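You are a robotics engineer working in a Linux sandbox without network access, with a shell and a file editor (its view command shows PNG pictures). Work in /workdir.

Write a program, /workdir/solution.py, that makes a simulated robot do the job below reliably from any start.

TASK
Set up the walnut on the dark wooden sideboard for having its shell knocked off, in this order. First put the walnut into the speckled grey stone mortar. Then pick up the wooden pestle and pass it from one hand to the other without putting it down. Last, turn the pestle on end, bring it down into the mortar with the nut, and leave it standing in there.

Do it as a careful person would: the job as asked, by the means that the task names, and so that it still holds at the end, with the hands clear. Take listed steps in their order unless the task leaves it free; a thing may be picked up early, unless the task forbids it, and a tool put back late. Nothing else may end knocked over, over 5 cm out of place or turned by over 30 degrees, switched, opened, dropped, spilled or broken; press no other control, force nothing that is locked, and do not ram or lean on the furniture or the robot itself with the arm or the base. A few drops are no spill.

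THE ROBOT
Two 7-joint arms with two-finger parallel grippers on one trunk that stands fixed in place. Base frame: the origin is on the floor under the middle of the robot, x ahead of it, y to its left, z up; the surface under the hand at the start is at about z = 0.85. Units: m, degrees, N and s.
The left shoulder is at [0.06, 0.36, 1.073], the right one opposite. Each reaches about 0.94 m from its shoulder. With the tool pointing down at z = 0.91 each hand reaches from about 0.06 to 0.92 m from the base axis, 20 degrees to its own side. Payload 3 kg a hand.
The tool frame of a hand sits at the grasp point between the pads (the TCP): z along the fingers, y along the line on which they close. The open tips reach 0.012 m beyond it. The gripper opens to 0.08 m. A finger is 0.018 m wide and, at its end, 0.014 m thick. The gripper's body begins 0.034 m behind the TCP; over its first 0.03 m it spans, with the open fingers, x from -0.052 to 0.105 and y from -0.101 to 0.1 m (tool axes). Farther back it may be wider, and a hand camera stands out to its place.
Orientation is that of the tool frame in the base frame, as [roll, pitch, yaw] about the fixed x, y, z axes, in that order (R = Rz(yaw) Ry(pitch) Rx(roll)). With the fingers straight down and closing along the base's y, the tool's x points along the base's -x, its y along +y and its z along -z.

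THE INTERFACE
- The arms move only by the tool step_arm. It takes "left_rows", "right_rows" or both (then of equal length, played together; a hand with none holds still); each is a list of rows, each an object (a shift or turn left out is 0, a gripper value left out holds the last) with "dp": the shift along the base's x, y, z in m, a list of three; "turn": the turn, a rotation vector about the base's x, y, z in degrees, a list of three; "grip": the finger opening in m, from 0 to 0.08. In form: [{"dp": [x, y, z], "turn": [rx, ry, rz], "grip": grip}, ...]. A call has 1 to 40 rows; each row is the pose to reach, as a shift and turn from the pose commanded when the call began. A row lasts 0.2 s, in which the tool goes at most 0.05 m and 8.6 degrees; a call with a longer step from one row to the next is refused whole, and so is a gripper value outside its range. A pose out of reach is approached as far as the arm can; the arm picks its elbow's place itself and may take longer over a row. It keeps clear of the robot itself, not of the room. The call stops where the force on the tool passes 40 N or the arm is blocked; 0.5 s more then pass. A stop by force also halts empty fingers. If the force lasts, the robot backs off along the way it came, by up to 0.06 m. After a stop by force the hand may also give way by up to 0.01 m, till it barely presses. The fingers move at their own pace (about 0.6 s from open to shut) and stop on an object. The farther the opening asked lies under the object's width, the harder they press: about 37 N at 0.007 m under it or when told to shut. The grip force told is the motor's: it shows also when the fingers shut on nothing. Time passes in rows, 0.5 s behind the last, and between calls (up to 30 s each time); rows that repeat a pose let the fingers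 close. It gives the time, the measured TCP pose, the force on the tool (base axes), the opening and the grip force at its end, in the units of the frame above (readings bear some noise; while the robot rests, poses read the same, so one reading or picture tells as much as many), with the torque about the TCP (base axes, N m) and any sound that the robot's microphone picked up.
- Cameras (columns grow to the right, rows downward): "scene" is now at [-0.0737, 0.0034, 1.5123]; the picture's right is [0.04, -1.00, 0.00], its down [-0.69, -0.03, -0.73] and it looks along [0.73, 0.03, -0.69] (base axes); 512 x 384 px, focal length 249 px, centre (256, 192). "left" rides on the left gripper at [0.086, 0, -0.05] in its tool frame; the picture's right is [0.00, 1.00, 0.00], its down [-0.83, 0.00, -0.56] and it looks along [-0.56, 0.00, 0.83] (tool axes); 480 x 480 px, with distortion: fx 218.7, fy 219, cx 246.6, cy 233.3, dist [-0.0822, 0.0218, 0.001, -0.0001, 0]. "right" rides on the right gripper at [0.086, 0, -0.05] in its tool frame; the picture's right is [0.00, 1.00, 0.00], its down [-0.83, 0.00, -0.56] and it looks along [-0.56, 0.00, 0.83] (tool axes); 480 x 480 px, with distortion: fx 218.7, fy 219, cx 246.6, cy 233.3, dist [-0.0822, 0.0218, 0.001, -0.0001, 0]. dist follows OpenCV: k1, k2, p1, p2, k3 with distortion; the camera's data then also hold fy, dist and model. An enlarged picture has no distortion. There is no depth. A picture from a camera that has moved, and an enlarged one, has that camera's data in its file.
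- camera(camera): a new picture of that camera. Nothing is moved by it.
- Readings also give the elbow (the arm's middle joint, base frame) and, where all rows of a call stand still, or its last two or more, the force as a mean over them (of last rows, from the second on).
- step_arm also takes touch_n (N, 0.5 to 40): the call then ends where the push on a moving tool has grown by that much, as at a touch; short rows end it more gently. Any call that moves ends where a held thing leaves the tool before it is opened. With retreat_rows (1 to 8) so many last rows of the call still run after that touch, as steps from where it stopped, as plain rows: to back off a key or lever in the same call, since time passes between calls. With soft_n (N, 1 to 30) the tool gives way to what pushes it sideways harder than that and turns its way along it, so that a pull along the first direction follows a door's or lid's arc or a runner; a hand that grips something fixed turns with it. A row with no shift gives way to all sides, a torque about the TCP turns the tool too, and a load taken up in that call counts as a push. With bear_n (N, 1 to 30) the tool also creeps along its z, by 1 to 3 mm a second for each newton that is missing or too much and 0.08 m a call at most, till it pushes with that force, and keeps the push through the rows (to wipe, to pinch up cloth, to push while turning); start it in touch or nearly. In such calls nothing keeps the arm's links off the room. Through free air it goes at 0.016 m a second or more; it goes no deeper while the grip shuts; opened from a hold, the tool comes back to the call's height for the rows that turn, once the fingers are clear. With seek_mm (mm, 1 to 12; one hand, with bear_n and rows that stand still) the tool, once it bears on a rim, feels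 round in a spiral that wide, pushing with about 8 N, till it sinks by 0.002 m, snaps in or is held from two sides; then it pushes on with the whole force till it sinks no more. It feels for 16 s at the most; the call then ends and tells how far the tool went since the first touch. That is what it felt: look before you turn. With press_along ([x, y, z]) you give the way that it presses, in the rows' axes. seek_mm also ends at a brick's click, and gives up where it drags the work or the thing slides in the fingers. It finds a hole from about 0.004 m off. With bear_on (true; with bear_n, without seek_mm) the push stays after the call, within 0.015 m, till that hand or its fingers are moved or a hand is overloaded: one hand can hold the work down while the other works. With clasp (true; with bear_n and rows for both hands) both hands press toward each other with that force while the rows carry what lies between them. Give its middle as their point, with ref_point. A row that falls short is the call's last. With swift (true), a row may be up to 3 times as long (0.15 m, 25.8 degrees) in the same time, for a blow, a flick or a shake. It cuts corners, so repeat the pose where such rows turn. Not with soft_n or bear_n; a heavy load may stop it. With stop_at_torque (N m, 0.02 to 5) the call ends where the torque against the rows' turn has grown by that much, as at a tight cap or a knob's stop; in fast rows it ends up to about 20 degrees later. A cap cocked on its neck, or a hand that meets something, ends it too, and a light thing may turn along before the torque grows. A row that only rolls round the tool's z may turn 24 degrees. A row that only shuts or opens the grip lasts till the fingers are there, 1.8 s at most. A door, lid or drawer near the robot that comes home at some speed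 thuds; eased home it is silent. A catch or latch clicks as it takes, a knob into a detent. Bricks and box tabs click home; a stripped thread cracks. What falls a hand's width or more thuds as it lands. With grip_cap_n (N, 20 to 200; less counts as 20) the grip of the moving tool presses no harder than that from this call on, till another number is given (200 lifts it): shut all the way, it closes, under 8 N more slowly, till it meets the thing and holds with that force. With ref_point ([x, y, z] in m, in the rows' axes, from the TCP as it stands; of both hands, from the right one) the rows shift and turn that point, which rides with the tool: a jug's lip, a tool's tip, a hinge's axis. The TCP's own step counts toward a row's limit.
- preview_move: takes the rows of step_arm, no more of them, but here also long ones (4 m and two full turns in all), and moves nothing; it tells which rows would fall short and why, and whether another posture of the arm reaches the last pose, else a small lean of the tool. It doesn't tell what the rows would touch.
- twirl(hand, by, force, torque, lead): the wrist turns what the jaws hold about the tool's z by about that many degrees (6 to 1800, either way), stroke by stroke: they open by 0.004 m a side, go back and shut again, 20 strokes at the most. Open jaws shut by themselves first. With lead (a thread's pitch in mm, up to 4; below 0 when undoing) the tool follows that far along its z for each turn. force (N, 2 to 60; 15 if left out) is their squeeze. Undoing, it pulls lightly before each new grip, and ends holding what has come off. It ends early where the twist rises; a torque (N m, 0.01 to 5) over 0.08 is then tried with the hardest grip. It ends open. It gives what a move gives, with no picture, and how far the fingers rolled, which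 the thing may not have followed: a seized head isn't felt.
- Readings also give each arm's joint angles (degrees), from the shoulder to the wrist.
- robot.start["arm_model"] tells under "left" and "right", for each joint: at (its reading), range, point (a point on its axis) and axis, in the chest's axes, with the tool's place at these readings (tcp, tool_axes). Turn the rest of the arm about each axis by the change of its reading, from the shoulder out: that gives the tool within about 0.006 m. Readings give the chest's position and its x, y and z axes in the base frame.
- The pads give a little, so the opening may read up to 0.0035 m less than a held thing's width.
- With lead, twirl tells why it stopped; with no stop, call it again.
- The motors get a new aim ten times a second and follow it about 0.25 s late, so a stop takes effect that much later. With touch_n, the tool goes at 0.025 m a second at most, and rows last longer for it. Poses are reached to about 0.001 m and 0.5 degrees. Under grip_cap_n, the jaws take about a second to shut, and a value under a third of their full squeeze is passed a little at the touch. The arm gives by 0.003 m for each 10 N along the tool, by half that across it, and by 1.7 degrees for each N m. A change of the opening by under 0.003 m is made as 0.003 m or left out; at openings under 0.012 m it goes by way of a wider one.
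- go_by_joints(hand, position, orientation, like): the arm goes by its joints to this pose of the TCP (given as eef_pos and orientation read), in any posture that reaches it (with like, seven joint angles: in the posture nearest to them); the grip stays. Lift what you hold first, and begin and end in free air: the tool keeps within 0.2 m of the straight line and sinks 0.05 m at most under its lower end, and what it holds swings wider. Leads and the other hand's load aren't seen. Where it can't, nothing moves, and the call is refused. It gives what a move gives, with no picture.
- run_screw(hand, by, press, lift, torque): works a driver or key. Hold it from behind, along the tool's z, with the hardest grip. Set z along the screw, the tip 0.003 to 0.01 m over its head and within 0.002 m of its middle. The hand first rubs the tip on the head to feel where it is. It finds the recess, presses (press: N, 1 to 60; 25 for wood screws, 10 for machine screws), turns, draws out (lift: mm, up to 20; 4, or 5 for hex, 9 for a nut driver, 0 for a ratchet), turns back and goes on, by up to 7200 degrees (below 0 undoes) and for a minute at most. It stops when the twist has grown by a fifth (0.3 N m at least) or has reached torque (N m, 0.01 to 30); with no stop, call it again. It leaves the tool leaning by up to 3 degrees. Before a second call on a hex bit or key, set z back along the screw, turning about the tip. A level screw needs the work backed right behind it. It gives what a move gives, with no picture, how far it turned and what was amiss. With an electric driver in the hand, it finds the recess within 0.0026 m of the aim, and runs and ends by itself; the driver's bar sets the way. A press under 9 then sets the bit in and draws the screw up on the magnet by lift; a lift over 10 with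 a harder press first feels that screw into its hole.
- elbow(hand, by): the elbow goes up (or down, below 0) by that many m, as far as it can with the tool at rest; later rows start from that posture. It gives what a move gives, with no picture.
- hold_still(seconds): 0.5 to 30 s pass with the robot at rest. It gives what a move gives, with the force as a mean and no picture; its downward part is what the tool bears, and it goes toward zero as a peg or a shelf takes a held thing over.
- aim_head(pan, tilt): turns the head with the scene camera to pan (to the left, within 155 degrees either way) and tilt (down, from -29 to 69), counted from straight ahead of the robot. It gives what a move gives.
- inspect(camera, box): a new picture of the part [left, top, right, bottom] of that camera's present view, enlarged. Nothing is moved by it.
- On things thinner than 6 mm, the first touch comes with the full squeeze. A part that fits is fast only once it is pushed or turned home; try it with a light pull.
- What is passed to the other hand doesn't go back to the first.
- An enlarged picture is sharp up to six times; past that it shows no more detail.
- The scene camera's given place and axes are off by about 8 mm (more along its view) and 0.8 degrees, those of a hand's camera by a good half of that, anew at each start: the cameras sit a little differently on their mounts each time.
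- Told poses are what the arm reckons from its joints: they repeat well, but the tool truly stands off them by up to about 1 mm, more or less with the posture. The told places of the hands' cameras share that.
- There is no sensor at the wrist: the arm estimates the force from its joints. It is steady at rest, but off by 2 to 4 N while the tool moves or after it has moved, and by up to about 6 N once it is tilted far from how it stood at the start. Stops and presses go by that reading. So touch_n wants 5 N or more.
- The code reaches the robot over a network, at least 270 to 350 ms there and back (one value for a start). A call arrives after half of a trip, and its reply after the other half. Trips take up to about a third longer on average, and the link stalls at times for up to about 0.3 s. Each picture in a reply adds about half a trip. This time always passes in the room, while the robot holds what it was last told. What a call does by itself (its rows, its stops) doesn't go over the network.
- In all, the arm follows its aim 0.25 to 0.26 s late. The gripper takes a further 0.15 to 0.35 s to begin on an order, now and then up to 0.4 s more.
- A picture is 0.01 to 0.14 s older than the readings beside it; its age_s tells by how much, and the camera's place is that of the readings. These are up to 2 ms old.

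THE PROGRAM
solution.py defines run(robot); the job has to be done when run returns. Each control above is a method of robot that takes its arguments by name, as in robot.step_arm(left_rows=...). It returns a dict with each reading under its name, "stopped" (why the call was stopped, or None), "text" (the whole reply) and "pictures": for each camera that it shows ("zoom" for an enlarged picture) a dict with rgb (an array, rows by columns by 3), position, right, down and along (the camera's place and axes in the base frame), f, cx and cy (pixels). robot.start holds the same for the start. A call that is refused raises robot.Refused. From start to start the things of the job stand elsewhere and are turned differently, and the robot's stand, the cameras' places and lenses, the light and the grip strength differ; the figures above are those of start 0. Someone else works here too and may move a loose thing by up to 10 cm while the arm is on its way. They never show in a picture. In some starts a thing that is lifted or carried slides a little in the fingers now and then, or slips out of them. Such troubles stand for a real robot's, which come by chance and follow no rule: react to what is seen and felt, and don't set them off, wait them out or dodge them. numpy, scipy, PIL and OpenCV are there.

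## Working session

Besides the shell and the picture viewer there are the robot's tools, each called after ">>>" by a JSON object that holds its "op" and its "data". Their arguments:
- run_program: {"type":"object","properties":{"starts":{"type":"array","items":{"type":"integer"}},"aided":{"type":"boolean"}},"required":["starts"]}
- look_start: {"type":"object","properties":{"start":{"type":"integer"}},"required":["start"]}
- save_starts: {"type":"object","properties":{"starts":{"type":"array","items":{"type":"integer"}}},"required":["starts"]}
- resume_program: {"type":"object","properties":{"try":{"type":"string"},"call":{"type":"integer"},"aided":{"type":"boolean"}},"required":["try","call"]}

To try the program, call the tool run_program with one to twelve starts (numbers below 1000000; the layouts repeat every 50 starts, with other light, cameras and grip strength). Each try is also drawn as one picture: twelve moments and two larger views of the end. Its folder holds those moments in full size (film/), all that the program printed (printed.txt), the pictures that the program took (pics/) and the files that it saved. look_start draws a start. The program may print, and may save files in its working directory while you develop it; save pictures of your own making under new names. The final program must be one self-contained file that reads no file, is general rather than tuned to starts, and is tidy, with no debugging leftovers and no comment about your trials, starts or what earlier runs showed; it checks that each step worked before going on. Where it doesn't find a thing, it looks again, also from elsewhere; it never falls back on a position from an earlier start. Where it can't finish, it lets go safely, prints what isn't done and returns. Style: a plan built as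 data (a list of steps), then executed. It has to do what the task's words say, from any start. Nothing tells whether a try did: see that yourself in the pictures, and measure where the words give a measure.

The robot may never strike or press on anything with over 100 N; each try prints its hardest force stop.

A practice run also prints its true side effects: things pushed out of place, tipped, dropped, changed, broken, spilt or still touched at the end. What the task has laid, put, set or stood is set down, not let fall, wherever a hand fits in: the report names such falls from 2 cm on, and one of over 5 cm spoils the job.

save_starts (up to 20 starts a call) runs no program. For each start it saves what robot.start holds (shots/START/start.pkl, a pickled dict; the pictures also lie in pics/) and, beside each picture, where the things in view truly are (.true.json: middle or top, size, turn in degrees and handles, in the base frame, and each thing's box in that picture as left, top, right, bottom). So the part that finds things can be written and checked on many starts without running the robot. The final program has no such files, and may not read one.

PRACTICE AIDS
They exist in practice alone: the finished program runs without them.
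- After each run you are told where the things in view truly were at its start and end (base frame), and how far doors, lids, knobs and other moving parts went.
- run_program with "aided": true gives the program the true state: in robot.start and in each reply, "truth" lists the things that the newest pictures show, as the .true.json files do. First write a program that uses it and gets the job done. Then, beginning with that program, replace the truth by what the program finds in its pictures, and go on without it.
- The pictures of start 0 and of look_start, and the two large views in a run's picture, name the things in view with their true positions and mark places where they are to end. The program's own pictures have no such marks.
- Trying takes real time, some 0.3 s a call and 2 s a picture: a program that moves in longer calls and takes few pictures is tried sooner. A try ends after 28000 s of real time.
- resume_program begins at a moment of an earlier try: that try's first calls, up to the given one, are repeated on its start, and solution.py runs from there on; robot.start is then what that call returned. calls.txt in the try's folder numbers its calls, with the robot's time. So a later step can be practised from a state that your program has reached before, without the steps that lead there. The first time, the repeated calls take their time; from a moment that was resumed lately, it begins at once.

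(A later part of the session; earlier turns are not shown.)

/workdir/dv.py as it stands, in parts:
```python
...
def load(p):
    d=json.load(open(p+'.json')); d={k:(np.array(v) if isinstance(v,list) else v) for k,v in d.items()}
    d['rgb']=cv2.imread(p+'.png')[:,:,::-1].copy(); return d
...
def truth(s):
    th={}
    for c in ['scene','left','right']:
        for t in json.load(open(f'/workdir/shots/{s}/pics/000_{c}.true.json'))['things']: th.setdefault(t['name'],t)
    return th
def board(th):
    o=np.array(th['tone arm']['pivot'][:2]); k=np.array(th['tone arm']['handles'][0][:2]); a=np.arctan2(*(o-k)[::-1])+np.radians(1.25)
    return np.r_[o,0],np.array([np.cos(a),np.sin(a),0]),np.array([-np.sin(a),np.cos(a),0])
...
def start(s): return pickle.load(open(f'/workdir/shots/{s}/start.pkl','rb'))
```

```bash
cd /workdir && cat p2a.py && cat p2b.py
```

```text
# ---------------------------------------------------------------- pictures

def sample(image, pixels, outside=0.0):
    """Values of a one-channel image at (column, row) positions."""
    return ndimage.map_coordinates(image, [pixels[..., 1], pixels[..., 0]], order=1, cval=outside)


def fill(mask, pixels):
    """Paint the convex hull of the pixel positions into the mask."""
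    hull = cv2.convexHull(np.round(np.clip(pixels, -9000, 9000) * 16).astype(np.int32).reshape(-1, 2))
    cv2.fillConvexPoly(mask, hull, 1, shift=4)


class View:
    """A hand camera's picture with its geometry and the pose of the hand that took it."""

    def __init__(self, picture, pose, opening, mount_error):
        self.rgb = cv2.GaussianBlur(np.asarray(picture["rgb"], np.float32), (0, 0), 0.8) + 4
        self.shape = self.rgb.shape[:2]
        self.pose, self.opening = pose, opening
        self.position = np.array(picture["position"]) + pose.R @ mount_error[:3]
        told = np.array([picture["right"], picture["down"], picture["along"]]).T
        self.axes = turn(told[:, 2], mount_error[3]) @ told
        self.focal = np.array([picture["f"], picture.get("fy", picture["f"])])
        self.middle = np.array([picture["cx"], picture["cy"]]) - 0.5
        self.radial = np.array(picture.get("dist", (0, 0)))[:2]

    def _distortion(self, xy):
        r2 = np.minimum((xy ** 2).sum(-1, keepdims=True), 9)
        return 1 + self.radial[0] * r2 + self.radial[1] * r2 ** 2

    def project(self, points):
        local = (points - self.position) @ self.axes
        xy = local[..., :2] / np.maximum(local[..., 2:], 1e-3)
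        return self.middle + self.focal * xy * self._distortion(xy)

    def on_level(self, pixels, z):
        """Where the rays through these pixels meet a height."""
        seen = xy = (pixels - self.middle) / self.focal
        for _ in range(6):
            xy = seen / self._distortion(xy)
        rays = np.concatenate([xy, np.ones_like(xy[..., :1])], axis=-1) @ self.axes.T
        return self.position + rays * (z - self.position[2]) / np.minimum(rays[..., 2:], -1e-3)

    def scale(self, point):
        """Pixels a metre at this point."""
        return self.focal[0] / max((point - self.position) @ self.axes[:, 2], 0.02)

    def shows(self, points, border=3):
        """Which points lie in the picture and not behind the hand's own fingers or body."""
        pixels = self.project(points)
        inside = ((pixels > border) & (pixels < np.array(self.shape[::-1]) - 1 - border)).all(-1)
        eye = (self.position - self.pose.p) @ self.pose.R
        rays = ((points - self.position) @ self.pose.R)[..., None, None, :] + 1e-9
        crossings = (hand_boxes(self.opening)[:7] + [[-0.0008], [0.0008]] - eye) / rays
        enter, leave = crossings.min(-2).max(-1), crossings.max(-2).min(-1)
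        return inside & ~((enter < np.minimum(leave, 0.97)) & (leave > 0)).any(-1)

    def balance(self, top_points):
        """Colour maps that don't depend on the light, with the dark wood at these points as reference."""
        pixels = self.project(top_points[self.shows(top_points)]).astype(int)
        wood = self.rgb[pixels[:, 1], pixels[:, 0]] if len(pixels) > 20 else self.rgb.reshape(-1, 3)
        red, green, blue = np.moveaxis(self.rgb / np.median(wood, axis=0) * [1.5, 1, 0.72], 2, 0)
        self.bright = green
        self.grey = np.clip((0.3 - (red - blue) / (red + blue)) / 0.14, 0, 1)
        self.tan = np.maximum(green - 1.15 * blue, 0)
        self.yellow = (blue < 0.475 * green) & (self.tan > 0.8)


def strongest_fall(image, pixels, normals, reach):
    """Along each normal: how far away the image falls most steeply, and by how much."""
    reach = int(np.ceil(reach))
    steps = np.arange(-reach - 4, reach + 5)
    profiles = sample(image, pixels[:, None] + steps[:, None] * normals[:, None], np.nan)
    falls = np.nan_to_num(ndimage.correlate1d(profiles, [0.2, 0.4, 0.4, 0, -0.4, -0.4, -0.2], axis=1))
    best = np.argmax((falls * (1 - 0.4 * (steps / reach) ** 2))[:, 4:-4], axis=1) + 4
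    before, peak, after = (falls[np.arange(len(best)), best + k] for k in (-1, 0, 1))
    fraction = 0.5 * (after - before) / np.maximum(2 * peak - before - after, 1e-9)
    return steps[best] + np.clip(fraction, -1, 1), peak


def robust_step(slopes, misses, weights, spread):
    """Least-squares change of the parameters, in which far-off misses count little."""
    step, trust = np.zeros(slopes.shape[1]), np.ones(len(misses))
    for _ in range(6):
        weighted = slopes.T * (weights * trust)
        step = np.linalg.solve(weighted @ slopes + 0.05 * np.eye(len(step)), weighted @ misses)
        trust = 1 / (1 + ((misses - slopes @ step) / spread) ** 2) ** 2
    return step


def pad_edges(opening):
    """Points on the outline of the dark finger pads with their ways along it and outward (tool frame)."""
    half, rows = opening / 2, []
    for side, t in product((-1, 1), np.linspace(0.15, 0.85, 8)):
        across = side * (half + 0.002 + 0.0065 * t)
        rows += [[(0.00875, across, 0.0097), Y, Z],
                 [(-0.00875, across, -0.0056), Y, -X],
                 [(0.00875, side * (half + 0.0093), -0.005 + 0.014 * t), Z, side * Y]]
    return np.moveaxis(np.array(rows), 1, 0)


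def find_mount_error(picture, pose, opening):
    """Shift (tool frame) and roll of a hand camera from its told place, and how well the pads fit it."""
    points, along, outward = pad_edges(opening) @ pose.R.T
    points = points + pose.p
    view = View(picture, pose, opening, np.zeros(4))
    dark = -np.log(view.rgb.mean(2))
    sideways, depths = np.arange(-0.014, 0.0141, 0.0007), np.arange(-0.024, 0.0241, 0.002)
    shifts = np.array(list(product(sideways, sideways, depths))) @ view.axes.T
    inside, outside = (sample(dark, view.project(points + step * outward - shifts[:, None]))
                       for step in (-0.001, 0.001))
    error = np.append(shifts[np.argmax(np.clip(inside - outside, -0.5, 0.5).mean(1))] @ pose.R, 0)
    nudges = np.diag([0.001, 0.001, 0.001, 0.5])
    for _ in range(3):
        view = View(picture, pose, opening, error)
        pixels = view.project(points)
        tangents = unit(view.project(points + 0.001 * along) - pixels)
        normals = view.project(points + 0.001 * outward) - pixels
        normals = unit(normals - tangents * (normals * tangents).sum(1, keepdims=True))
        misses, falls = strongest_fall(dark, pixels, normals, 4)
        slopes = np.stack([((View(picture, pose, opening, error + nudge).project(points) - pixels) * normals).sum(1)
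                           for nudge in nudges], axis=1)
        error = error + nudges @ robust_step(slopes, misses, np.clip(falls / 0.4, 0, 1), 2.5)
    return error, np.mean((np.abs(misses) < 2) & (falls > 0.2))


# ---------------------------------------------------------- finding things

def surface(name, thing, spacing=0.004, around=48):
    """Grid of points on a thing: along its outline by round its axis."""
    corners = np.array(PROFILE[name], float)
    rings = np.concatenate([np.linspace(a, b, int(length(b - a) / spacing) + 1, endpoint=False)
                            for a, b in zip(corners, corners[1:])] + [corners[-1:]])
    axes = frame(thing.axis, X if abs(thing.axis[0]) < 0.7 else Y)
    angles = np.linspace(0, 2 * np.pi, around + 1)[:, None]
    circle = np.cos(angles) * axes[:, 0] + np.sin(angles) * axes[:, 1]
    return thing.centre + rings[:, :1, None] * thing.axis + rings[:, 1:, None] * circle


def silhouette(view, name, thing):
    mask = np.zeros(view.shape, np.uint8)
    pixels = view.project(surface(name, thing, spacing=1, around=24))
    for i in range(len(pixels) - 1):
        fill(mask, pixels[i:i + 2])
    return mask


def outline(view, name, thing):
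    """Visible points on the thing that form its outline, and the outward normals in the picture."""
    points = surface(name, thing)
    pixels = view.project(points)
    a, b = pixels[1:, 1:] - pixels[:-1, :-1], pixels[1:, :-1] - pixels[:-1, 1:]
    facing = a[..., 0] * b[..., 1] > a[..., 1] * b[..., 0]
    i, j = np.nonzero(facing != np.roll(facing, 1, axis=1))
    k, m = np.nonzero(facing[1:] != facing[:-1])
    first = np.concatenate([points[i, j], points[k + 1, m]])
    second = np.concatenate([points[i + 1, j], points[k + 1, m + 1]])
    middles = (first + second) / 2
    normals = unit(view.project(second) - view.project(first))[:, ::-1] * [1, -1]
    mask = silhouette(view, name, thing).astype(float)
    fall = sum(side * sample(mask, view.project(middles) - 2.5 * side * normals) for side in (1, -1))
    keep = (np.abs(fall) > 0.7) & view.shows(middles)
    return middles[keep], (normals * np.sign(fall)[:, None])[keep]


def slides(*directions):
    return [(0.001 * unit(d), np.zeros(3)) for d in directions]


def turns(*axes):
    return [(np.zeros(3), 0.015 * unit(a)) for a in axes]


def fit(views, name, thing, freedoms, reach=0.008, board=None):
    """Move a thing's outline onto the edges in the views; gives the thing and the share that matches.

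    With a board, only the outline that stands against its top counts.
    """
    images = [v.grey if name == "mortar" else np.log(v.tan + 0.15) for v in views]
    shifts, spins = np.moveaxis(np.array(freedoms), 1, 0)
    for share in (1, 0.8, 0.5, 0.3, 0.2, 0):
        slopes, misses, falls, spreads = [], [], [], []
        for view, image in zip(views, images):
            points, normals = outline(view, name, thing)
            if board is not None:
                keep = board.local(view.on_level(view.project(points), TOP))[:, 0] < -0.012
                points, normals = points[keep], normals[keep]
            pixels = view.project(points)
            span = max(3, share * reach * view.scale(thing.centre))
            miss, fall = strongest_fall(image, pixels, normals, span)
            moved = points + shifts[:, None] + np.cross(spins[:, None], points - thing.centre)
            slopes.append(((view.project(moved) - pixels) * normals).sum(-1).T)
            misses.append(miss)
            falls.append(fall)
            spreads.append(np.full(len(miss), max(2.5, 0.5 * span)))
        slopes, misses, falls, spreads = map(np.concatenate, (slopes, misses, falls, spreads))
        if len(misses) < 12:
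            return thing, 0.0
        step = robust_step(slopes, misses, np.clip(falls / 0.4, 0, 1), spreads)
        thing = Thing(thing.centre + step @ shifts, Rotation.from_rotvec(step @ spins).apply(thing.axis))
    leeway = max(2.0, 0.0018 * views[0].scale(thing.centre))
    return thing, float(np.mean((np.abs(misses - slopes @ step) < leeway) & (falls > 0.15)))


def find_board(views):
    """The sideboard, from the line where its top meets the wall and from the record player's tone arm."""
    along, angles, places = np.arange(-0.15, 0.3, 0.005), np.arange(-14, 14.1, 0.25), np.arange(0.6, 1.05, 0.002)
    x = places[:, None] - np.tan(np.radians(angles))[:, None, None] * along
    edge = np.stack(np.broadcast_arrays(x, along, TOP), axis=-1)
    score = 0
    for view in views:
        wall = view.grey * np.clip(view.bright / 1.5, 0, 1)
        beyond, before = (sample(wall, view.project(edge + step * X), np.nan) for step in (0.009, -0.009))
        score = score + np.nan_to_num(beyond - before).mean(-1) / len(views)
    i, j = np.unravel_index(np.argmax(score), score.shape)
    if score[i, j] < 0.15:
        return None
    board = Board(places[j] * X, turn(Z, angles[i]) @ X)

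    along = np.arange(0.1, 0.75, 0.002)
    rod = board.place(np.arange(-0.37, -0.21, 0.005), along[:, None], TOP + 0.119)
    score = 0
    for view in views:
        white = view.grey * np.clip(view.bright / 2, 0, 1)
        right, on, left = (sample(white, view.project(rod + step * Y), np.nan) for step in (-0.018, 0, 0.018))
        score = np.maximum(score, np.nan_to_num(on - np.maximum(left, right)).mean(-1))
    if score.max() < 0.2:
        return None
    return Board(board.place(0, along[np.argmax(score)] - 0.05, 0), board.axes[:, 0])


def find_mortar(view, board):
    """The mortar is where grey speckles fill its shape at its foot, its belly and its rim."""
    shade = np.log(view.bright)
    speckles = cv2.medianBlur(np.abs(shade - cv2.GaussianBlur(shade, (0, 0), 3)).astype(np.float32), 5)
    stone = view.grey * np.clip((cv2.blur(speckles, (5, 5)) - 0.012) / 0.02, 0, 1)
    places = board.place(np.arange(-TOP_DEPTH + 0.03, -0.055, 0.008)[:, None],
                         np.arange(-TOP_FREE + 0.02, -0.04, 0.008), 0).reshape(-1, 3)
    circle = np.array([turn(Z, a) @ X for a in range(0, 360, 30)])
    body = np.concatenate([radius * circle + z * Z for radius, z in
                           ((0.036, TOP + 0.01), (0.054, TOP + 0.05), (0.057, RIM), (0.03, RIM))])
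    points = places[:, None] + body
    seen = view.shows(points)
    score = (sample(stone, view.project(points)) * seen).sum(1) / np.maximum(seen.sum(1), 0.75 * len(body))
    if score.max() < 0.5:
        return None, 0.0
    guess = Thing(at_height(places[np.argmax(score)], MIDDLE["mortar"]), Z)
    return fit([view], "mortar", guess, slides(X, Y), 0.012, board)


def blobs(view, board, mask):
    """Patches of the mask that lie on the sideboard in full view, each as a mask and its pixels."""
    mask = cv2.morphologyEx(mask.astype(np.uint8), cv2.MORPH_CLOSE, np.ones((3, 3), np.uint8))
    mask = cv2.morphologyEx(ndimage.binary_fill_holes(mask).astype(np.uint8), cv2.MORPH_OPEN, np.ones((3, 3), np.uint8))
    count, labels, stats, _ = cv2.connectedComponentsWithStats(mask)
    for label in range(1, count):
        if stats[label, cv2.CC_STAT_AREA] >= 25:
            pixels = np.argwhere(labels == label)[:, ::-1].astype(float)
            middle = view.on_level(pixels.mean(0), MIDDLE["pestle"])
            if board.inset(middle) > -0.03 and min(pixels.min(), view.shape[0] - 1 - pixels.max()) > 0:
                yield labels == label, pixels


def overlap(a, b):
    return np.logical_and(a, b).sum() / max(np.logical_or(a, b).sum(), 1)


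def match_blob(view, name, mask, pixels):
    """Best place of a lying thing to explain a patch, and how well the two overlap."""
    level = MIDDLE[name] + (0 if name == "pestle" else np.mean(PROFILE[name], axis=0)[0])
    spots = view.on_level(pixels, level)
    guesses = [Thing(at_height(view.on_level(pixels.mean(0), level), MIDDLE[name]), Z)]
    freedoms = slides(X, Y)
    if name == "pestle":
        axis = np.linalg.eigh(np.cov(spots.T))[1][:, -1]
        along = (spots - spots.mean(0)) @ axis
        centre = spots.mean(0) + axis * (along.min() + along.max()) / 2
        guesses = [Thing(centre, unit(side * axis + 0.045 * Z)) for side in (1, -1)]
        freedoms += turns(Z)
    best = None, 0.0
    for thing in guesses:
        if overlap(silhouette(view, name, thing), mask) > 0.35:
            thing = fit([view], name, thing, freedoms)[0]
            match = overlap(silhouette(view, name, thing), mask)
            best = max(best, (thing, match), key=lambda found: found[1])
    return best


def find_things(view, board):
    """All things on the sideboard that this view shows well: name -> (thing, quality)."""
    found = {}
    mortar, quality = find_mortar(view, board)
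    if quality > 0.6:
        found["mortar"] = mortar, quality
    taken = np.zeros(view.shape, np.uint8)
    for names, masks in ((["tin"], [view.yellow, view.tan > 0.8]),
                         (["pestle", "block", "walnut"], [view.tan > level for level in (0.3, 0.38, 0.48)])):
        options = [(name, mask, *match_blob(view, name, mask, pixels))
                   for whole in masks for mask, pixels in blobs(view, board, whole & (taken == 0)) for name in names]
        for name, mask, thing, match in sorted(options, key=lambda option: -option[3]):
            if match > 0.6 and name not in found and taken[mask].mean() < 0.3:
                found[name] = thing, match
                taken |= cv2.dilate(silhouette(view, name, thing), np.ones((5, 5), np.uint8))
    return found


def find_nut_in_mortar(view, mortar):
    """The walnut as the one coloured patch within the mortar's opening, or None."""
    opening = np.zeros(view.shape, np.uint8)
    circle = np.array([turn(Z, a) @ X for a in range(0, 360, 15)])
    fill(opening, view.project(at_height(mortar.centre, RIM) + 0.048 * circle))
    coloured = cv2.blur(((view.grey < 0.3) & (opening > 0)).astype(np.float32), (3, 3))
    steps = np.arange(-0.028, 0.029, 0.002)
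    places = at_height(mortar.centre, FLOOR + 0.0155) + np.array([(x, y, 0) for x, y in product(steps, steps)
                                                                   if np.hypot(x, y) < 0.028])
    disc = np.concatenate([r * circle for r in (0.005, 0.01, 0.014)]) @ frame(places[0] - view.position, X).T
    score = sample(coloured, view.project(places[:, None] + disc)).mean(1)
    if score.max() < 0.4:
        return None
    nut, quality = fit([view], "walnut", Thing(places[score > score.max() - 0.02].mean(0), Z), slides(X, Y), 0.005)
    return nut if quality > 0.3 else None
```

```bash
cd /workdir && cat kin.py lib0.py solution.py dv.py m.py
```

```text
import numpy as np,pickle
from scipy.spatial.transform import Rotation as Rot
from lib0 import rz,ry,rx,DOWN
def frame(z,x):
    z=np.array(z,float); z/=np.linalg.norm(z); x=np.array(x,float); x-=z*(x@z); x/=np.linalg.norm(x)
    return np.stack([x,np.cross(z,x),z],1)
def skew(a): return np.array([[0,-a[2],a[1]],[a[2],0,-a[0]],[-a[1],a[0],0]])
class Arm:
    def __init__(s,m,chest):
        s.q0=np.radians(m['at']); s.lim=np.radians(m['range']); s.pt=np.array(m['point'])+chest
        s.ax=np.array(m['axis']); s.ax/=np.linalg.norm(s.ax,axis=1)[:,None]; s.K=np.array([skew(a) for a in s.ax]); s.K2=s.K@s.K
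        s.tcp=np.array(m['tcp'])+chest; s.R0=np.array(m['tool_axes']).T
    def fk(s,q):
        d=q-s.q0; Rs=np.eye(3)+np.sin(d)[:,None,None]*s.K+(1-np.cos(d))[:,None,None]*s.K2
        R=np.eye(3); t=np.zeros(3); P=np.empty((7,3)); A=np.empty((7,3))
        for i in range(7):
            P[i]=R@s.pt[i]+t; A[i]=R@s.ax[i]; R=R@Rs[i]; t=P[i]-R@s.pt[i]
        return R@s.tcp+t,R@s.R0,P,A
    def follow(s,q,p1,R1,rv=None):
        p0,R0,_,_=s.fk(q); rv=Rot.from_matrix(R1@R0.T).as_rotvec() if rv is None else rv
        n=int(max(1,np.linalg.norm(p1-p0)/0.03,np.linalg.norm(rv)/0.1)); out=[]
        for i in range(1,n+1):
            p=p0+(p1-p0)*i/n; R=Rot.from_rotvec(rv*i/n).as_matrix()@R0
            for k in range(4):
                pc,Rc,P,A=s.fk(q); E=R@Rc.T
                e=np.r_[p-pc,0.15*np.array([E[2,1]-E[1,2],E[0,2]-E[2,0],E[1,0]-E[0,1]])]
                J=np.vstack([np.cross(A,pc-P).T,0.3*A.T])
                q=q+J.T@np.linalg.solve(J@J.T+1e-4*np.eye(6),e)
            out.append(np.r_[np.degrees(q),np.linalg.norm(e)*1000])
        return q,np.array(out)
def arms(s):
    st=pickle.load(open(f'shots/{s}/start.pkl','rb'))
    return {h:Arm(st['arm_model'][h],np.array(st['chest position'])) for h in('left','right')}
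np.set_printoptions(precision=1,suppress=True,linewidth=200)
import numpy as np
from scipy.spatial.transform import Rotation as Rot
DOWN=np.array([[-1.,0,0],[0,1,0],[0,0,-1]])
def rz(d): return Rot.from_euler('z',d,degrees=True).as_matrix()
def ry(d): return Rot.from_euler('y',d,degrees=True).as_matrix()
def rx(d): return Rot.from_euler('x',d,degrees=True).as_matrix()
class B:
    def __init__(s,robot): s.r=robot; s.st=robot.start; s.truth={}; s.up(robot.start)
    def up(s,rep):
        if 'left_eef_pos' in rep: s.st=rep
        for t in rep.get('truth',[]) or []:
            if 'centre' in t: s.truth[t['name']]=t
        return rep
    def pose(s,h): return np.array(s.st[h+'_eef_pos']),Rot.from_euler('xyz',s.st[h+'_orientation'],degrees=True).as_matrix()
    def move(s,h,p,R=None,grip=None,step=0.04,**kw):
        p0,R0=s.pose(h); R=R0 if R is None else R
        d=np.array(p)-p0; rv=Rot.from_matrix(R@R0.T).as_rotvec(degrees=True)
        n=int(max(1,np.ceil(np.linalg.norm(d)/step),np.ceil(np.linalg.norm(rv)/7.5)))
        rows=[{'dp':list(d*(i+1)/n),'turn':list(rv*(i+1)/n)} for i in range(n)]
        if grip is not None:
            for r in rows: r['grip']=grip
        rep=s.up(s.r.step_arm(**{h+'_rows':rows},**kw))
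        p1,R1=s.pose(h)
        print('move',h,np.round(p,3),'err',np.round(p1-p,4),round(float(np.degrees(Rot.from_matrix(R@R1.T).magnitude())),2),rep['stopped'],'F',rep[h+'_ft_force'],'open',rep[h+'_opening'],'q',rep[h+'_joint angles'],'t',rep['t'],list(rep['pictures']))
        return rep
    def grip(s,h,g,**kw):
        rep=s.up(s.r.step_arm(**{h+'_rows':[{'grip':g}]},**kw)); print('grip',h,g,rep[h+'_opening'],rep[h+'_gripper_force'],rep['stopped'],rep[h+'_ft_force']); return rep
def proj(pic,P):
    d=np.array(P)-pic['position']; z=d@pic['along']; x=d@pic['right']/z; y=d@pic['down']/z
    k=pic.get('dist',np.zeros(5)); r2=x*x+y*y; g=1+k[0]*r2+k[1]*r2*r2
    return pic['cx']+pic['f']*x*g, pic['cy']+pic.get('fy',pic['f'])*y*g
def zoom(b,cam,P,half):
    pic=b.up(b.r.camera(camera=cam))['pictures'][cam]; u,v=proj(pic,P); H,W=pic['rgb'].shape[:2]
    return b.up(b.r.inspect(camera=cam,box=[int(max(0,u-half)),int(max(0,v-half)),int(min(W,u+half)),int(min(H,v+half))]))
import numpy as np
from scipy.spatial.transform import Rotation as Rot
DOWN=np.array([[-1.,0,0],[0,1,0],[0,0,-1]])
def rz(d): return Rot.from_euler('z',d,degrees=True).as_matrix()
def ry(d): return Rot.from_euler('y',d,degrees=True).as_matrix()
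def rx(d): return Rot.from_euler('x',d,degrees=True).as_matrix()
class B:
    def __init__(s,robot): s.r=robot; s.st=robot.start; s.truth={}; s.up(robot.start)
    def up(s,rep):
        if 'left_eef_pos' in rep: s.st=rep
        for t in rep.get('truth',[]) or []:
            if 'centre' in t: s.truth[t['name']]=t
        return rep
    def pose(s,h): return np.array(s.st[h+'_eef_pos']),Rot.from_euler('xyz',s.st[h+'_orientation'],degrees=True).as_matrix()
    def move(s,h,p,R=None,grip=None,step=0.04,**kw):
        p0,R0=s.pose(h); R=R0 if R is None else R
        d=np.array(p)-p0; rv=Rot.from_matrix(R@R0.T).as_rotvec(degrees=True)
        n=int(max(1,np.ceil(np.linalg.norm(d)/step),np.ceil(np.linalg.norm(rv)/7.5)))
        rows=[{'dp':list(d*(i+1)/n),'turn':list(rv*(i+1)/n)} for i in range(n)]
        if grip is not None:
            for r in rows: r['grip']=grip
        rep=s.up(s.r.step_arm(**{h+'_rows':rows},**kw))
        p1,R1=s.pose(h)
        print('move',h,np.round(p,3),'err',np.round(p1-p,4),round(float(np.degrees(Rot.from_matrix(R@R1.T).magnitude())),2),rep['stopped'],'F',rep[h+'_ft_force'],'open',rep[h+'_opening'],'q',rep[h+'_joint angles'],'t',rep['t'],list(rep['pictures']))
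        return rep
    def grip(s,h,g,**kw):
        rep=s.up(s.r.step_arm(**{h+'_rows':[{'grip':g}]},**kw)); print('grip',h,g,rep[h+'_opening'],rep[h+'_gripper_force'],rep['stopped'],rep[h+'_ft_force']); return rep
def proj(pic,P):
    d=np.array(P)-pic['position']; z=d@pic['along']; x=d@pic['right']/z; y=d@pic['down']/z
    k=pic.get('dist',np.zeros(5)); r2=x*x+y*y; g=1+k[0]*r2+k[1]*r2*r2
    return pic['cx']+pic['f']*x*g, pic['cy']+pic.get('fy',pic['f'])*y*g
def zoom(b,cam,P,half):
    pic=b.up(b.r.camera(camera=cam))['pictures'][cam]; u,v=proj(pic,P); H,W=pic['rgb'].shape[:2]
    return b.up(b.r.inspect(camera=cam,box=[int(max(0,u-half)),int(max(0,v-half)),int(min(W,u+half)),int(min(H,v+half))]))
def frame(z,x):
    z=np.array(z,float); z/=np.linalg.norm(z); x=np.array(x,float); x-=z*(x@z); x/=np.linalg.norm(x)
    return np.stack([x,np.cross(z,x),z],1)
def run(robot):
    b=B(robot)
    def T(n): 
        t=b.truth[n]; print('   truth',n,t['centre'],t['yaw'],t['tilt'],t['foot_top_z']); return np.array(t['centre'])
    M=T('mortar'); P=T('boxwood pestle'); W=T('walnut')
    a=np.radians(b.truth['boxwood pestle']['yaw']); d=np.array([np.cos(a),np.sin(a),0])
    R=frame([0,0,-1],d)
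    G=P+0.025*d
    b.move('left',G+[0,0,0.15],R,grip=0.06)
    b.move('left',G+[0,0,0.003],R)
    b.grip('left',0.0); T('boxwood pestle')
    b.move('left',G+[0,0,0.15],R); T('boxwood pestle')
    H=np.array([0.5,0.04,1.0]); d=np.array([0,1.,0])
    b.move('right',[0.5,-0.25,1.12],DOWN)
    b.move('left',H,frame([0,0,-1],d)); C=T('boxwood pestle')
    b.up(robot.camera(camera='left'))
    z=np.array([0,1,-1.])/2**.5; RB=frame(z,-d); K=C-0.052*d+[0,0,-0.002]
    b.move('right',K-0.13*z,RB,grip=0.05)
    b.move('right',K-0.06*z,RB,grip=0.05)
    b.up(robot.camera(camera='right'))
    rep=b.move('right',K-0.003*z,RB,step=0.015); print(rep['text'][-330:])
    b.up(robot.camera(camera='right')); zoom(b,'scene',K,70)
    rep=b.grip('right',0.0); T('boxwood pestle')
    if rep['right_opening']<0.01: return
    b.grip('left',0.06); T('boxwood pestle')
    b.move('left',H+[0,0.02,0.06]); T('boxwood pestle')
    b.move('left',[0.45,0.35,1.2]); T('boxwood pestle')
    b.up(robot.camera(camera='right'))
    R=frame(rz(12)[:,0]+[0,0,-1],[0,0,1])
    b.move('right',[0.5,-0.06,1.08]); 
    p0,R0=b.pose('right'); rv=Rot.from_matrix(R@R0.T).as_rotvec()
    for i in range(1,7):
        b.move('right',p0+(np.array([0.58,-0.06,1.1])-p0)*i/6,Rot.from_rotvec(rv*i/6).as_matrix()@R0); C=T('boxwood pestle'); p,Q=b.pose('right'); print('   in hand',np.round((C-p)@Q,4))
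    if b.st['right_opening']<0.01: return
    b.up(robot.camera(camera='right'))
    off=C-b.pose('right')[0]; print('off',off)
    X=M[:2]-off[:2]*126/52
    b.move('right',[X[0],X[1],1.09],R); T('boxwood pestle')
    b.up(robot.camera(camera='right'))
    b.move('right',[X[0],X[1],1.02],R); T('boxwood pestle')
    b.move('right',[X[0],X[1],0.98],R,step=0.002,touch_n=6); T('boxwood pestle')
    z0=b.pose('right')[0][2]
    for dz in (0.003,0.012,0.03):
        for u in ([0,1],[0,-1]):
            b.move('right',[X[0],X[1],z0+dz],R)
            b.move('right',[X[0]+0.04*u[0],X[1]+0.04*u[1],z0+dz],R,step=0.002,touch_n=5); T('boxwood pestle'); T('mortar')
    b.move('right',[X[0],X[1]+0.015,z0+0.01],R)
    b.move('right',[X[0],X[1]+0.015,0.98],R,step=0.002,touch_n=6); T('boxwood pestle')
    b.up(robot.camera(camera='right'))
    b.grip('right',0.05); T('boxwood pestle')
    p,R=b.pose('right'); b.move('right',p-0.08*R[:,2]); T('boxwood pestle')
    b.up(robot.hold_still(seconds=3)); T('boxwood pestle')
    b.up(robot.camera(camera='right'))
    zoom(b,'scene',M,42)
import json,numpy as np,cv2
def load(p):
    d=json.load(open(p+'.json')); d={k:(np.array(v) if isinstance(v,list) else v) for k,v in d.items()}
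    d['rgb']=cv2.imread(p+'.png')[:,:,::-1].copy(); return d
def proj(pic,P):
    d=np.array(P,float)-pic['position']; z=d@pic['along']; x=d@pic['right']/z; y=d@pic['down']/z
    k=pic.get('dist',np.zeros(5)); r2=x*x+y*y; g=1+k[0]*r2+k[1]*r2*r2
    return np.stack([pic['cx']+pic['f']*x*g, pic['cy']+pic.get('fy',pic['f'])*y*g],-1)
def rect(pic,o,a,b,n,res):
    i,j=np.mgrid[0:n[1],0:n[0]]; P=np.array(o)+((j-n[0]/2)*res)[...,None]*np.array(a)+((i-n[1]/2)*res)[...,None]*np.array(b)
    uv=proj(pic,P).astype(np.float32); return cv2.remap(pic['rgb'],uv[...,0],uv[...,1],cv2.INTER_LINEAR)
def truth(s):
    th={}
    for c in ['scene','left','right']:
        for t in json.load(open(f'/workdir/shots/{s}/pics/000_{c}.true.json'))['things']: th.setdefault(t['name'],t)
    return th
def board(th):
    o=np.array(th['tone arm']['pivot'][:2]); k=np.array(th['tone arm']['handles'][0][:2]); a=np.arctan2(*(o-k)[::-1])+np.radians(1.25)
    return np.r_[o,0],np.array([np.cos(a),np.sin(a),0]),np.array([-np.sin(a),np.cos(a),0])
import pickle
def start(s): return pickle.load(open(f'/workdir/shots/{s}/start.pkl','rb'))
import sys
from PIL import Image,ImageDraw
out=sys.argv[1]; nc=int(sys.argv[2]); fs=sys.argv[3:]
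ims=[Image.open(f).convert('RGB') for f in fs]
w=max(i.width for i in ims); h=max(i.height for i in ims); nr=(len(ims)+nc-1)//nc
M=Image.new('RGB',(w*nc,h*nr))
for i,I in enumerate(ims):
    ImageDraw.Draw(I).text((5,5),'/'.join(fs[i].split('/')[-3::2]),fill=(255,0,0)); M.paste(I,((i%nc)*w,(i//nc)*h))
M.save(out,quality=90)
```

View /workdir/start0/pics/000_scene.png

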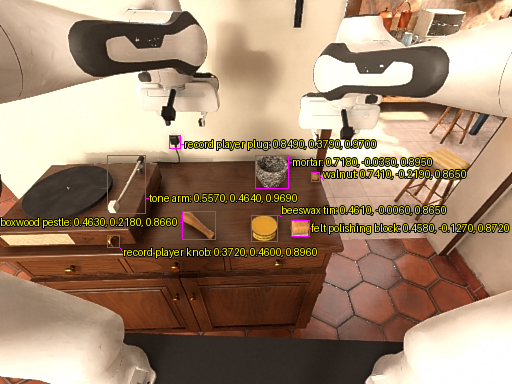

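```bash
cd /workdir && ls runs/007 runs/007/* | head -60; cat t_sv.py; python3 -c "
import pickle,numpy as np
st=pickle.load(open('shots/0/start.pkl','rb'))
print(st.keys())
for k,v in st['arm_model'].items(): print(k,v)
print(st['text'])
"; nproc; python3 -V
```

```text
from t_see import *
import dv,time
np.set_printoptions(precision=1,suppress=True,linewidth=200)
N={'walnut':'walnut','pestle':'boxwood pestle','mortar':'mortar','tin':'beeswax tin','block':'felt polishing block'}
for s in range(30):
    st=dv.start(s); th=dv.truth(s); o,ex,ey=dv.board(th); vs=[]; t0=time.time()
    top=np.array([(x,y,TOP) for x in np.arange(.45,.76,.02) for y in np.arange(-.15,.26,.02)])
    for c in('left','right'):
        pose=Pose(np.array(st[c+'_eef_pos']),Rotation.from_euler('xyz',st[c+'_orientation'],degrees=True).as_matrix())
        e,q=find_mount_error(st['pictures'][c],pose,0.08); v=View(st['pictures'][c],pose,.08,e); v.balance(top); vs.append(v)
    b=find_board(vs)
    if b is None: print(s,'NO BOARD'); b=Board(o+.177*ex-.05*ey,ex)
    out=f'{s} {b.local(o+.177*ex-.05*ey)[:2]*1000} {np.degrees(b.axes[:,0]@ey):.1f}'
    for v in vs:
        out+=' ||'
        for n,(t,q) in find_things(v,b).items():
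            if N[n] not in th: continue
            d=(t.centre-th[N[n]]['centre'])[:2]*1000
            out+=f' {n[0]} {length(d):.0f}'+(f'/{(np.degrees(np.arctan2(t.axis[1],t.axis[0]))-th[N[n]]["yaw"]+180)%360-180:.0f}' if n=='pestle' else '')+f'({q*100:.0f})'
    print(out,f'{time.time()-t0:.1f}s')
dict_keys(['stopped', 'text', 't', 'left_eef_pos', 'left_orientation', 'left_ft_force', 'left_torque', 'left_opening', 'left_gripper_force', 'left_joint angles', 'left_elbow', 'right_eef_pos', 'right_orientation', 'right_ft_force', 'right_torque', 'right_opening', 'right_gripper_force', 'right_joint angles', 'right_elbow', 'chest position', 'chest axes', 'head pan, tilt', 'pictures', 'arm_model'])
left {'at': [9.62, -10.75, 6.13, 110.32, 1.15, 80.38, 15.46], 'range': [[-164.0, 164.0], [-99.0, 99.0], [-164.0, 164.0], [6.0, 174.0], [-164.0, 164.0], [-33.0, 179.0], [-209.0, 119.0]], 'point': [[0.06, 0.36, 0.0], [0.06, 0.36, 0.0], [0.0019, 0.3698, 0.3105], [0.0799, 0.3477, 0.3258], [0.4576, 0.2416, 0.3429], [0.4576, 0.2416, 0.3429], [0.5424, 0.2181, 0.2359]], 'axis': [[0.0, 0.0, -1.0], [0.167, 0.9859, 0.0], [0.184, -0.0312, -0.9824], [0.2696, 0.9628, 0.0199], [-0.9503, 0.2626, 0.1672], [0.2664, 0.9639, 0.0002], [0.0, -0.0002, 1.0]], 'slides': [False, False, False, False, False, False, False], 'tcp': [0.5424, 0.2182, 0.1359], 'tool_axes': [[-1.0, -0.0001, 0.0], [-0.0001, 1.0, 0.0002], [0.0, 0.0002, -1.0]]}
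right {'at': [13.79, -8.39, 4.81, 114.52, 0.75, 73.83, 18.33], 'range': [[-164.0, 164.0], [-99.0, 99.0], [-164.0, 164.0], [6.0, 174.0], [-164.0, 164.0], [-33.0, 179.0], [-209.0, 119.0]], 'point': [[0.06, -0.36, 0.0], [0.06, -0.36, 0.0], [0.0152, -0.371, 0.3126], [0.0926, -0.3449, 0.3246], [0.4641, -0.2206, 0.297], [0.4641, -0.2206, 0.297], [0.5477, -0.1929, 0.19]], 'axis': [[0.0, 0.0, 1.0], [-0.2383, 0.9712, 0.0], [-0.1416, -0.0348, 0.9893], [-0.318, 0.948, -0.0122], [0.9117, 0.3022, -0.2783], [-0.3146, 0.9492, 0.0004], [0.0001, 0.0005, -1.0]], 'slides': [False, False, False, False, False, False, False], 'tcp': [0.5477, -0.1928, 0.09], 'tool_axes': [[-1.0, 0.0, -0.0001], [0.0, 1.0, 0.0005], [0.0001, 0.0005, -1.0]]}
t: 0.0
left_eef_pos: [0.5425, 0.218, 1.209]
left_orientation: [-180.0, 0.0, -180.0]
left_ft_force: [0.0, 0.0, 0.0]
left_torque: [0.0, 0.0, 0.0]
left_opening: 0.08
left_gripper_force: 0.1
left_joint angles: [9.6, -10.8, 6.1, 110.3, 1.1, 80.4, 15.5]
left_elbow: [0.08, 0.3479, 1.3989]
right_eef_pos: [0.5478, -0.1929, 1.163]
right_orientation: [-180.0, 0.0, 180.0]
right_ft_force: [0.0, 0.0, 0.0]
right_torque: [0.0, 0.0, 0.0]
right_opening: 0.08
right_gripper_force: 0.1
right_joint angles: [13.8, -8.4, 4.8, 114.5, 0.8, 73.8, 18.3]
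right_elbow: [0.0929, -0.3452, 1.3982]
chest position: [-0.0001, 0.0001, 1.073]
chest axes: [[1.0, -0.0001, 0.0], [0.0001, 1.0, 0.0], [0.0, 0.0, 1.0]]
head pan, tilt: [2.2, 43.3]
2
Python 3.13.15ls: cannot access 'runs/007': No such file or directory
ls: cannot access 'runs/007/*': No such file or directory
```

```bash
cd /workdir && ls runs; ls runs/* | head -70; cat summ.py; python3 - <<'E'
import dv,numpy as np
for s in range(30):
    th=dv.truth(s); o,ex,ey=dv.board(th); st=dv.start(s)
    f=lambda n: (np.round(th[n]['centre'][:2],3).tolist() if n in th and 'centre' in th[n] else None)
    O=o+.177*ex-.05*ey
    loc=lambda n: (np.round([(np.array(th[n]['centre'])-O)@ex,(np.array(th[n]['centre'])-O)@ey],3).tolist() if n in th and 'centre' in th[n] else None)
    print(s,'W',f('walnut'),loc('walnut'),'M',f('mortar'),loc('mortar'),'P',f('boxwood pestle'),loc('boxwood pestle'),th['boxwood pestle']['yaw'],'L',np.round(st['left_eef_pos'],2),'R',np.round(st['right_eef_pos'],2))
E
```

```text
003_start0
004_start0
005_start13
006_start0
007_start0
007_start15
runs/003_start0:
calls.txt
film.png
printed.txt
solution.py

runs/004_start0:
calls.txt
film
film.png
pics
printed.txt
solution.py

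runs/005_start13:
calls.txt
film
film.png
hand.pkl
pics
printed.txt
solution.py

runs/006_start0:
calls.txt
film
film.png
pics
printed.txt
solution.py

runs/007_start0:
calls.txt
film
film.png
pics
printed.txt
solution.py

runs/007_start15:
calls.txt
film
film.png
pics
printed.txt
solution.py
import json,pickle,sys,glob,numpy as np
from PIL import Image
ids=sorted(int(p.split('/')[1]) for p in glob.glob('shots/*'))
for s in ids:
    th={}
    for c in ['scene','left','right']:
        for t in json.load(open(f'shots/{s}/pics/000_{c}.true.json'))['things']:
            th.setdefault(t['name'],t)
    st=pickle.load(open(f'shots/{s}/start.pkl','rb'))
    print(s,st['left_eef_pos'],st['right_eef_pos'],st['head pan, tilt'])
    for n,t in th.items():
        if 'size' in t and 'plug' not in n: print('    ',n,t['centre'],t['size'],t['yaw'],t['tilt'],t['foot_top_z'])
0 W [0.741, -0.219] [-0.141, -0.641] M [0.718, -0.035] [-0.153, -0.456] P [0.463, 0.218] [-0.391, -0.187] 52.0 L [0.54 0.22 1.21] R [ 0.55 -0.19  1.16]
1 W [0.763, -0.094] [-0.074, -0.478] M [0.626, -0.128] [-0.213, -0.506] P [0.402, 0.175] [-0.423, -0.193] -126.0 L [0.65 0.18 1.17] R [ 0.59 -0.29  1.22]
2 W [0.725, -0.198] [-0.141, -0.481] M [0.802, 0.133] [-0.09, -0.145] P [0.588, -0.046] [-0.29, -0.34] 35.0 L [0.52 0.28 1.22] R [ 0.58 -0.3   1.25]
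3 W [0.749, -0.065] [-0.128, -0.509] M [0.722, 0.145] [-0.138, -0.298] P [0.516, 0.259] [-0.335, -0.169] 75.0 L [0.53 0.41 1.17] R [ 0.55 -0.1   1.22]
4 W [0.765, -0.274] [-0.043, -0.596] M [0.68, -0.02] [-0.136, -0.345] P [0.415, 0.076] [-0.404, -0.258] -3.0 L [0.63 0.15 1.16] R [ 0.47 -0.21  1.24]
5 W [0.557, -0.189] [-0.287, -0.606] M [0.787, 0.079] [-0.058, -0.338] P [0.633, 0.033] [-0.212, -0.384] -99.0 L [0.57 0.24 1.16] R [ 0.57 -0.31  1.19]
6 W [0.634, -0.226] [-0.224, -0.593] M [0.695, 0.045] [-0.183, -0.318] P [0.55, 0.256] [-0.343, -0.119] -48.0 L [0.61 0.33 1.16] R [ 0.61 -0.26  1.16]
7 W [0.615, -0.091] [-0.173, -0.443] M [0.738, 0.11] [-0.06, -0.237] P [0.591, 0.095] [-0.206, -0.259] -108.0 L [0.43 0.22 1.26] R [ 0.61 -0.18  1.2 ]
8 W [0.741, -0.139] [-0.061, -0.531] M [0.717, 0.021] [-0.089, -0.372] P [0.389, 0.234] [-0.422, -0.167] -123.0 L [0.57 0.33 1.23] R [ 0.54 -0.14  1.16]
9 W [0.665, -0.289] [-0.18, -0.614] M [0.808, 0.128] [-0.07, -0.187] P [0.653, 0.119] [-0.224, -0.208] -149.0 L [0.59 0.34 1.17] R [ 0.5  -0.15  1.18]
10 W [0.563, 0.002] [-0.309, -0.459] M [0.781, 0.061] [-0.086, -0.422] P [0.453, 0.095] [-0.409, -0.356] 71.0 L [0.46 0.28 1.19] R [ 0.64 -0.15  1.17]
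11 W [0.827, -0.079] [-0.069, -0.561] M [0.76, 0.233] [-0.109, -0.245] P [0.557, 0.302] [-0.305, -0.159] -148.0 L [0.42 0.34 1.2 ] R [ 0.53 -0.14  1.19]
12 W [0.725, -0.205] [-0.085, -0.6] M [0.699, 0.019] [-0.117, -0.376] P [0.512, 0.187] [-0.309, -0.214] -125.0 L [0.62 0.23 1.23] R [ 0.47 -0.23  1.15]
13 W [0.627, -0.147] [-0.214, -0.533] M [0.713, 0.043] [-0.118, -0.347] P [0.477, 0.159] [-0.348, -0.22] -60.0 L [0.65 0.25 1.23] R [ 0.61 -0.2   1.21]
14 W [0.758, -0.236] [-0.062, -0.607] M [0.655, 0.197] [-0.186, -0.18] P [0.487, 0.229] [-0.356, -0.156] -36.0 L [0.47 0.24 1.25] R [ 0.52 -0.13  1.2 ]
15 W [0.837, -0.197] [-0.064, -0.574] M [0.723, -0.033] [-0.17, -0.405] P [0.558, 0.133] [-0.328, -0.232] 44.0 L [0.57 0.19 1.23] R [ 0.59 -0.27  1.15]
16 W [0.516, 0.01] [-0.322, -0.385] M [0.651, 0.013] [-0.187, -0.378] P [0.589, 0.183] [-0.253, -0.21] 174.0 L [0.57 0.34 1.21] R [ 0.59 -0.21  1.21]
17 W [0.737, -0.215] [-0.077, -0.512] M [0.774, 0.007] [-0.062, -0.287] P [0.589, -0.02] [-0.244, -0.333] 9.0 L [0.59 0.14 1.25] R [ 0.56 -0.32  1.22]
18 W [0.567, 0.074] [-0.252, -0.336] M [0.712, 0.145] [-0.101, -0.279] P [0.512, 0.217] [-0.293, -0.188] -134.0 L [0.43 0.38 1.25] R [ 0.52 -0.14  1.19]
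19 W [0.727, -0.037] [-0.127, -0.338] M [0.811, 0.13] [-0.059, -0.164] P [0.488, 0.198] [-0.387, -0.126] -178.0 L [0.48 0.36 1.23] R [ 0.67 -0.18  1.17]
20 W [0.644, 0.078] [-0.203, -0.309] M [0.619, 0.209] [-0.233, -0.18] P [0.469, 0.241] [-0.385, -0.154] -95.0 L [0.46 0.32 1.17] R [ 0.68 -0.11  1.16]
21 W [0.518, -0.269] [-0.293, -0.628] M [0.729, -0.07] [-0.08, -0.431] P [0.444, 0.009] [-0.364, -0.349] -11.0 L [0.59 0.12 1.2 ] R [ 0.62 -0.32  1.15]
22 W [0.639, -0.108] [-0.159, -0.456] M [0.545, 0.07] [-0.26, -0.281] P [0.755, -0.008] [-0.047, -0.351] -95.0 L [0.53 0.2  1.24] R [ 0.5  -0.26  1.25]
23 W [0.591, -0.253] [-0.293, -0.648] M [0.788, 0.027] [-0.073, -0.385] P [0.59, 0.228] [-0.253, -0.168] 171.0 L [0.51 0.2  1.21] R [ 0.49 -0.15  1.17]
24 W [0.634, -0.086] [-0.223, -0.569] M [0.658, 0.102] [-0.178, -0.385] P [0.435, 0.345] [-0.372, -0.118] -175.0 L [0.44 0.33 1.25] R [ 0.59 -0.11  1.22]
25 W [0.734, 0.11] [-0.139, -0.323] M [0.746, 0.276] [-0.125, -0.157] P [0.533, 0.239] [-0.338, -0.19] 114.0 L [0.49 0.38 1.18] R [ 0.55 -0.03  1.25]
26 W [0.677, -0.294] [-0.117, -0.539] M [0.736, -0.099] [-0.08, -0.339] P [0.566, 0.061] [-0.266, -0.198] 166.0 L [0.49 0.17 1.19] R [ 0.52 -0.27  1.16]
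27 W [0.638, -0.304] [-0.131, -0.623] M [0.683, 0.146] [-0.14, -0.171] P [0.414, 0.115] [-0.404, -0.234] -176.0 L [0.53 0.2  1.21] R [ 0.6  -0.29  1.16]
28 W [0.689, -0.227] [-0.188, -0.559] M [0.817, 0.018] [-0.069, -0.309] P [0.746, 0.181] [-0.147, -0.149] -69.0 L [0.55 0.23 1.18] R [ 0.53 -0.27  1.24]
29 W [0.612, -0.253] [-0.227, -0.612] M [0.711, -0.091] [-0.136, -0.446] P [0.699, 0.129] [-0.158, -0.226] -70.0 L [0.51 0.18 1.19] R [ 0.52 -0.26  1.21]
```

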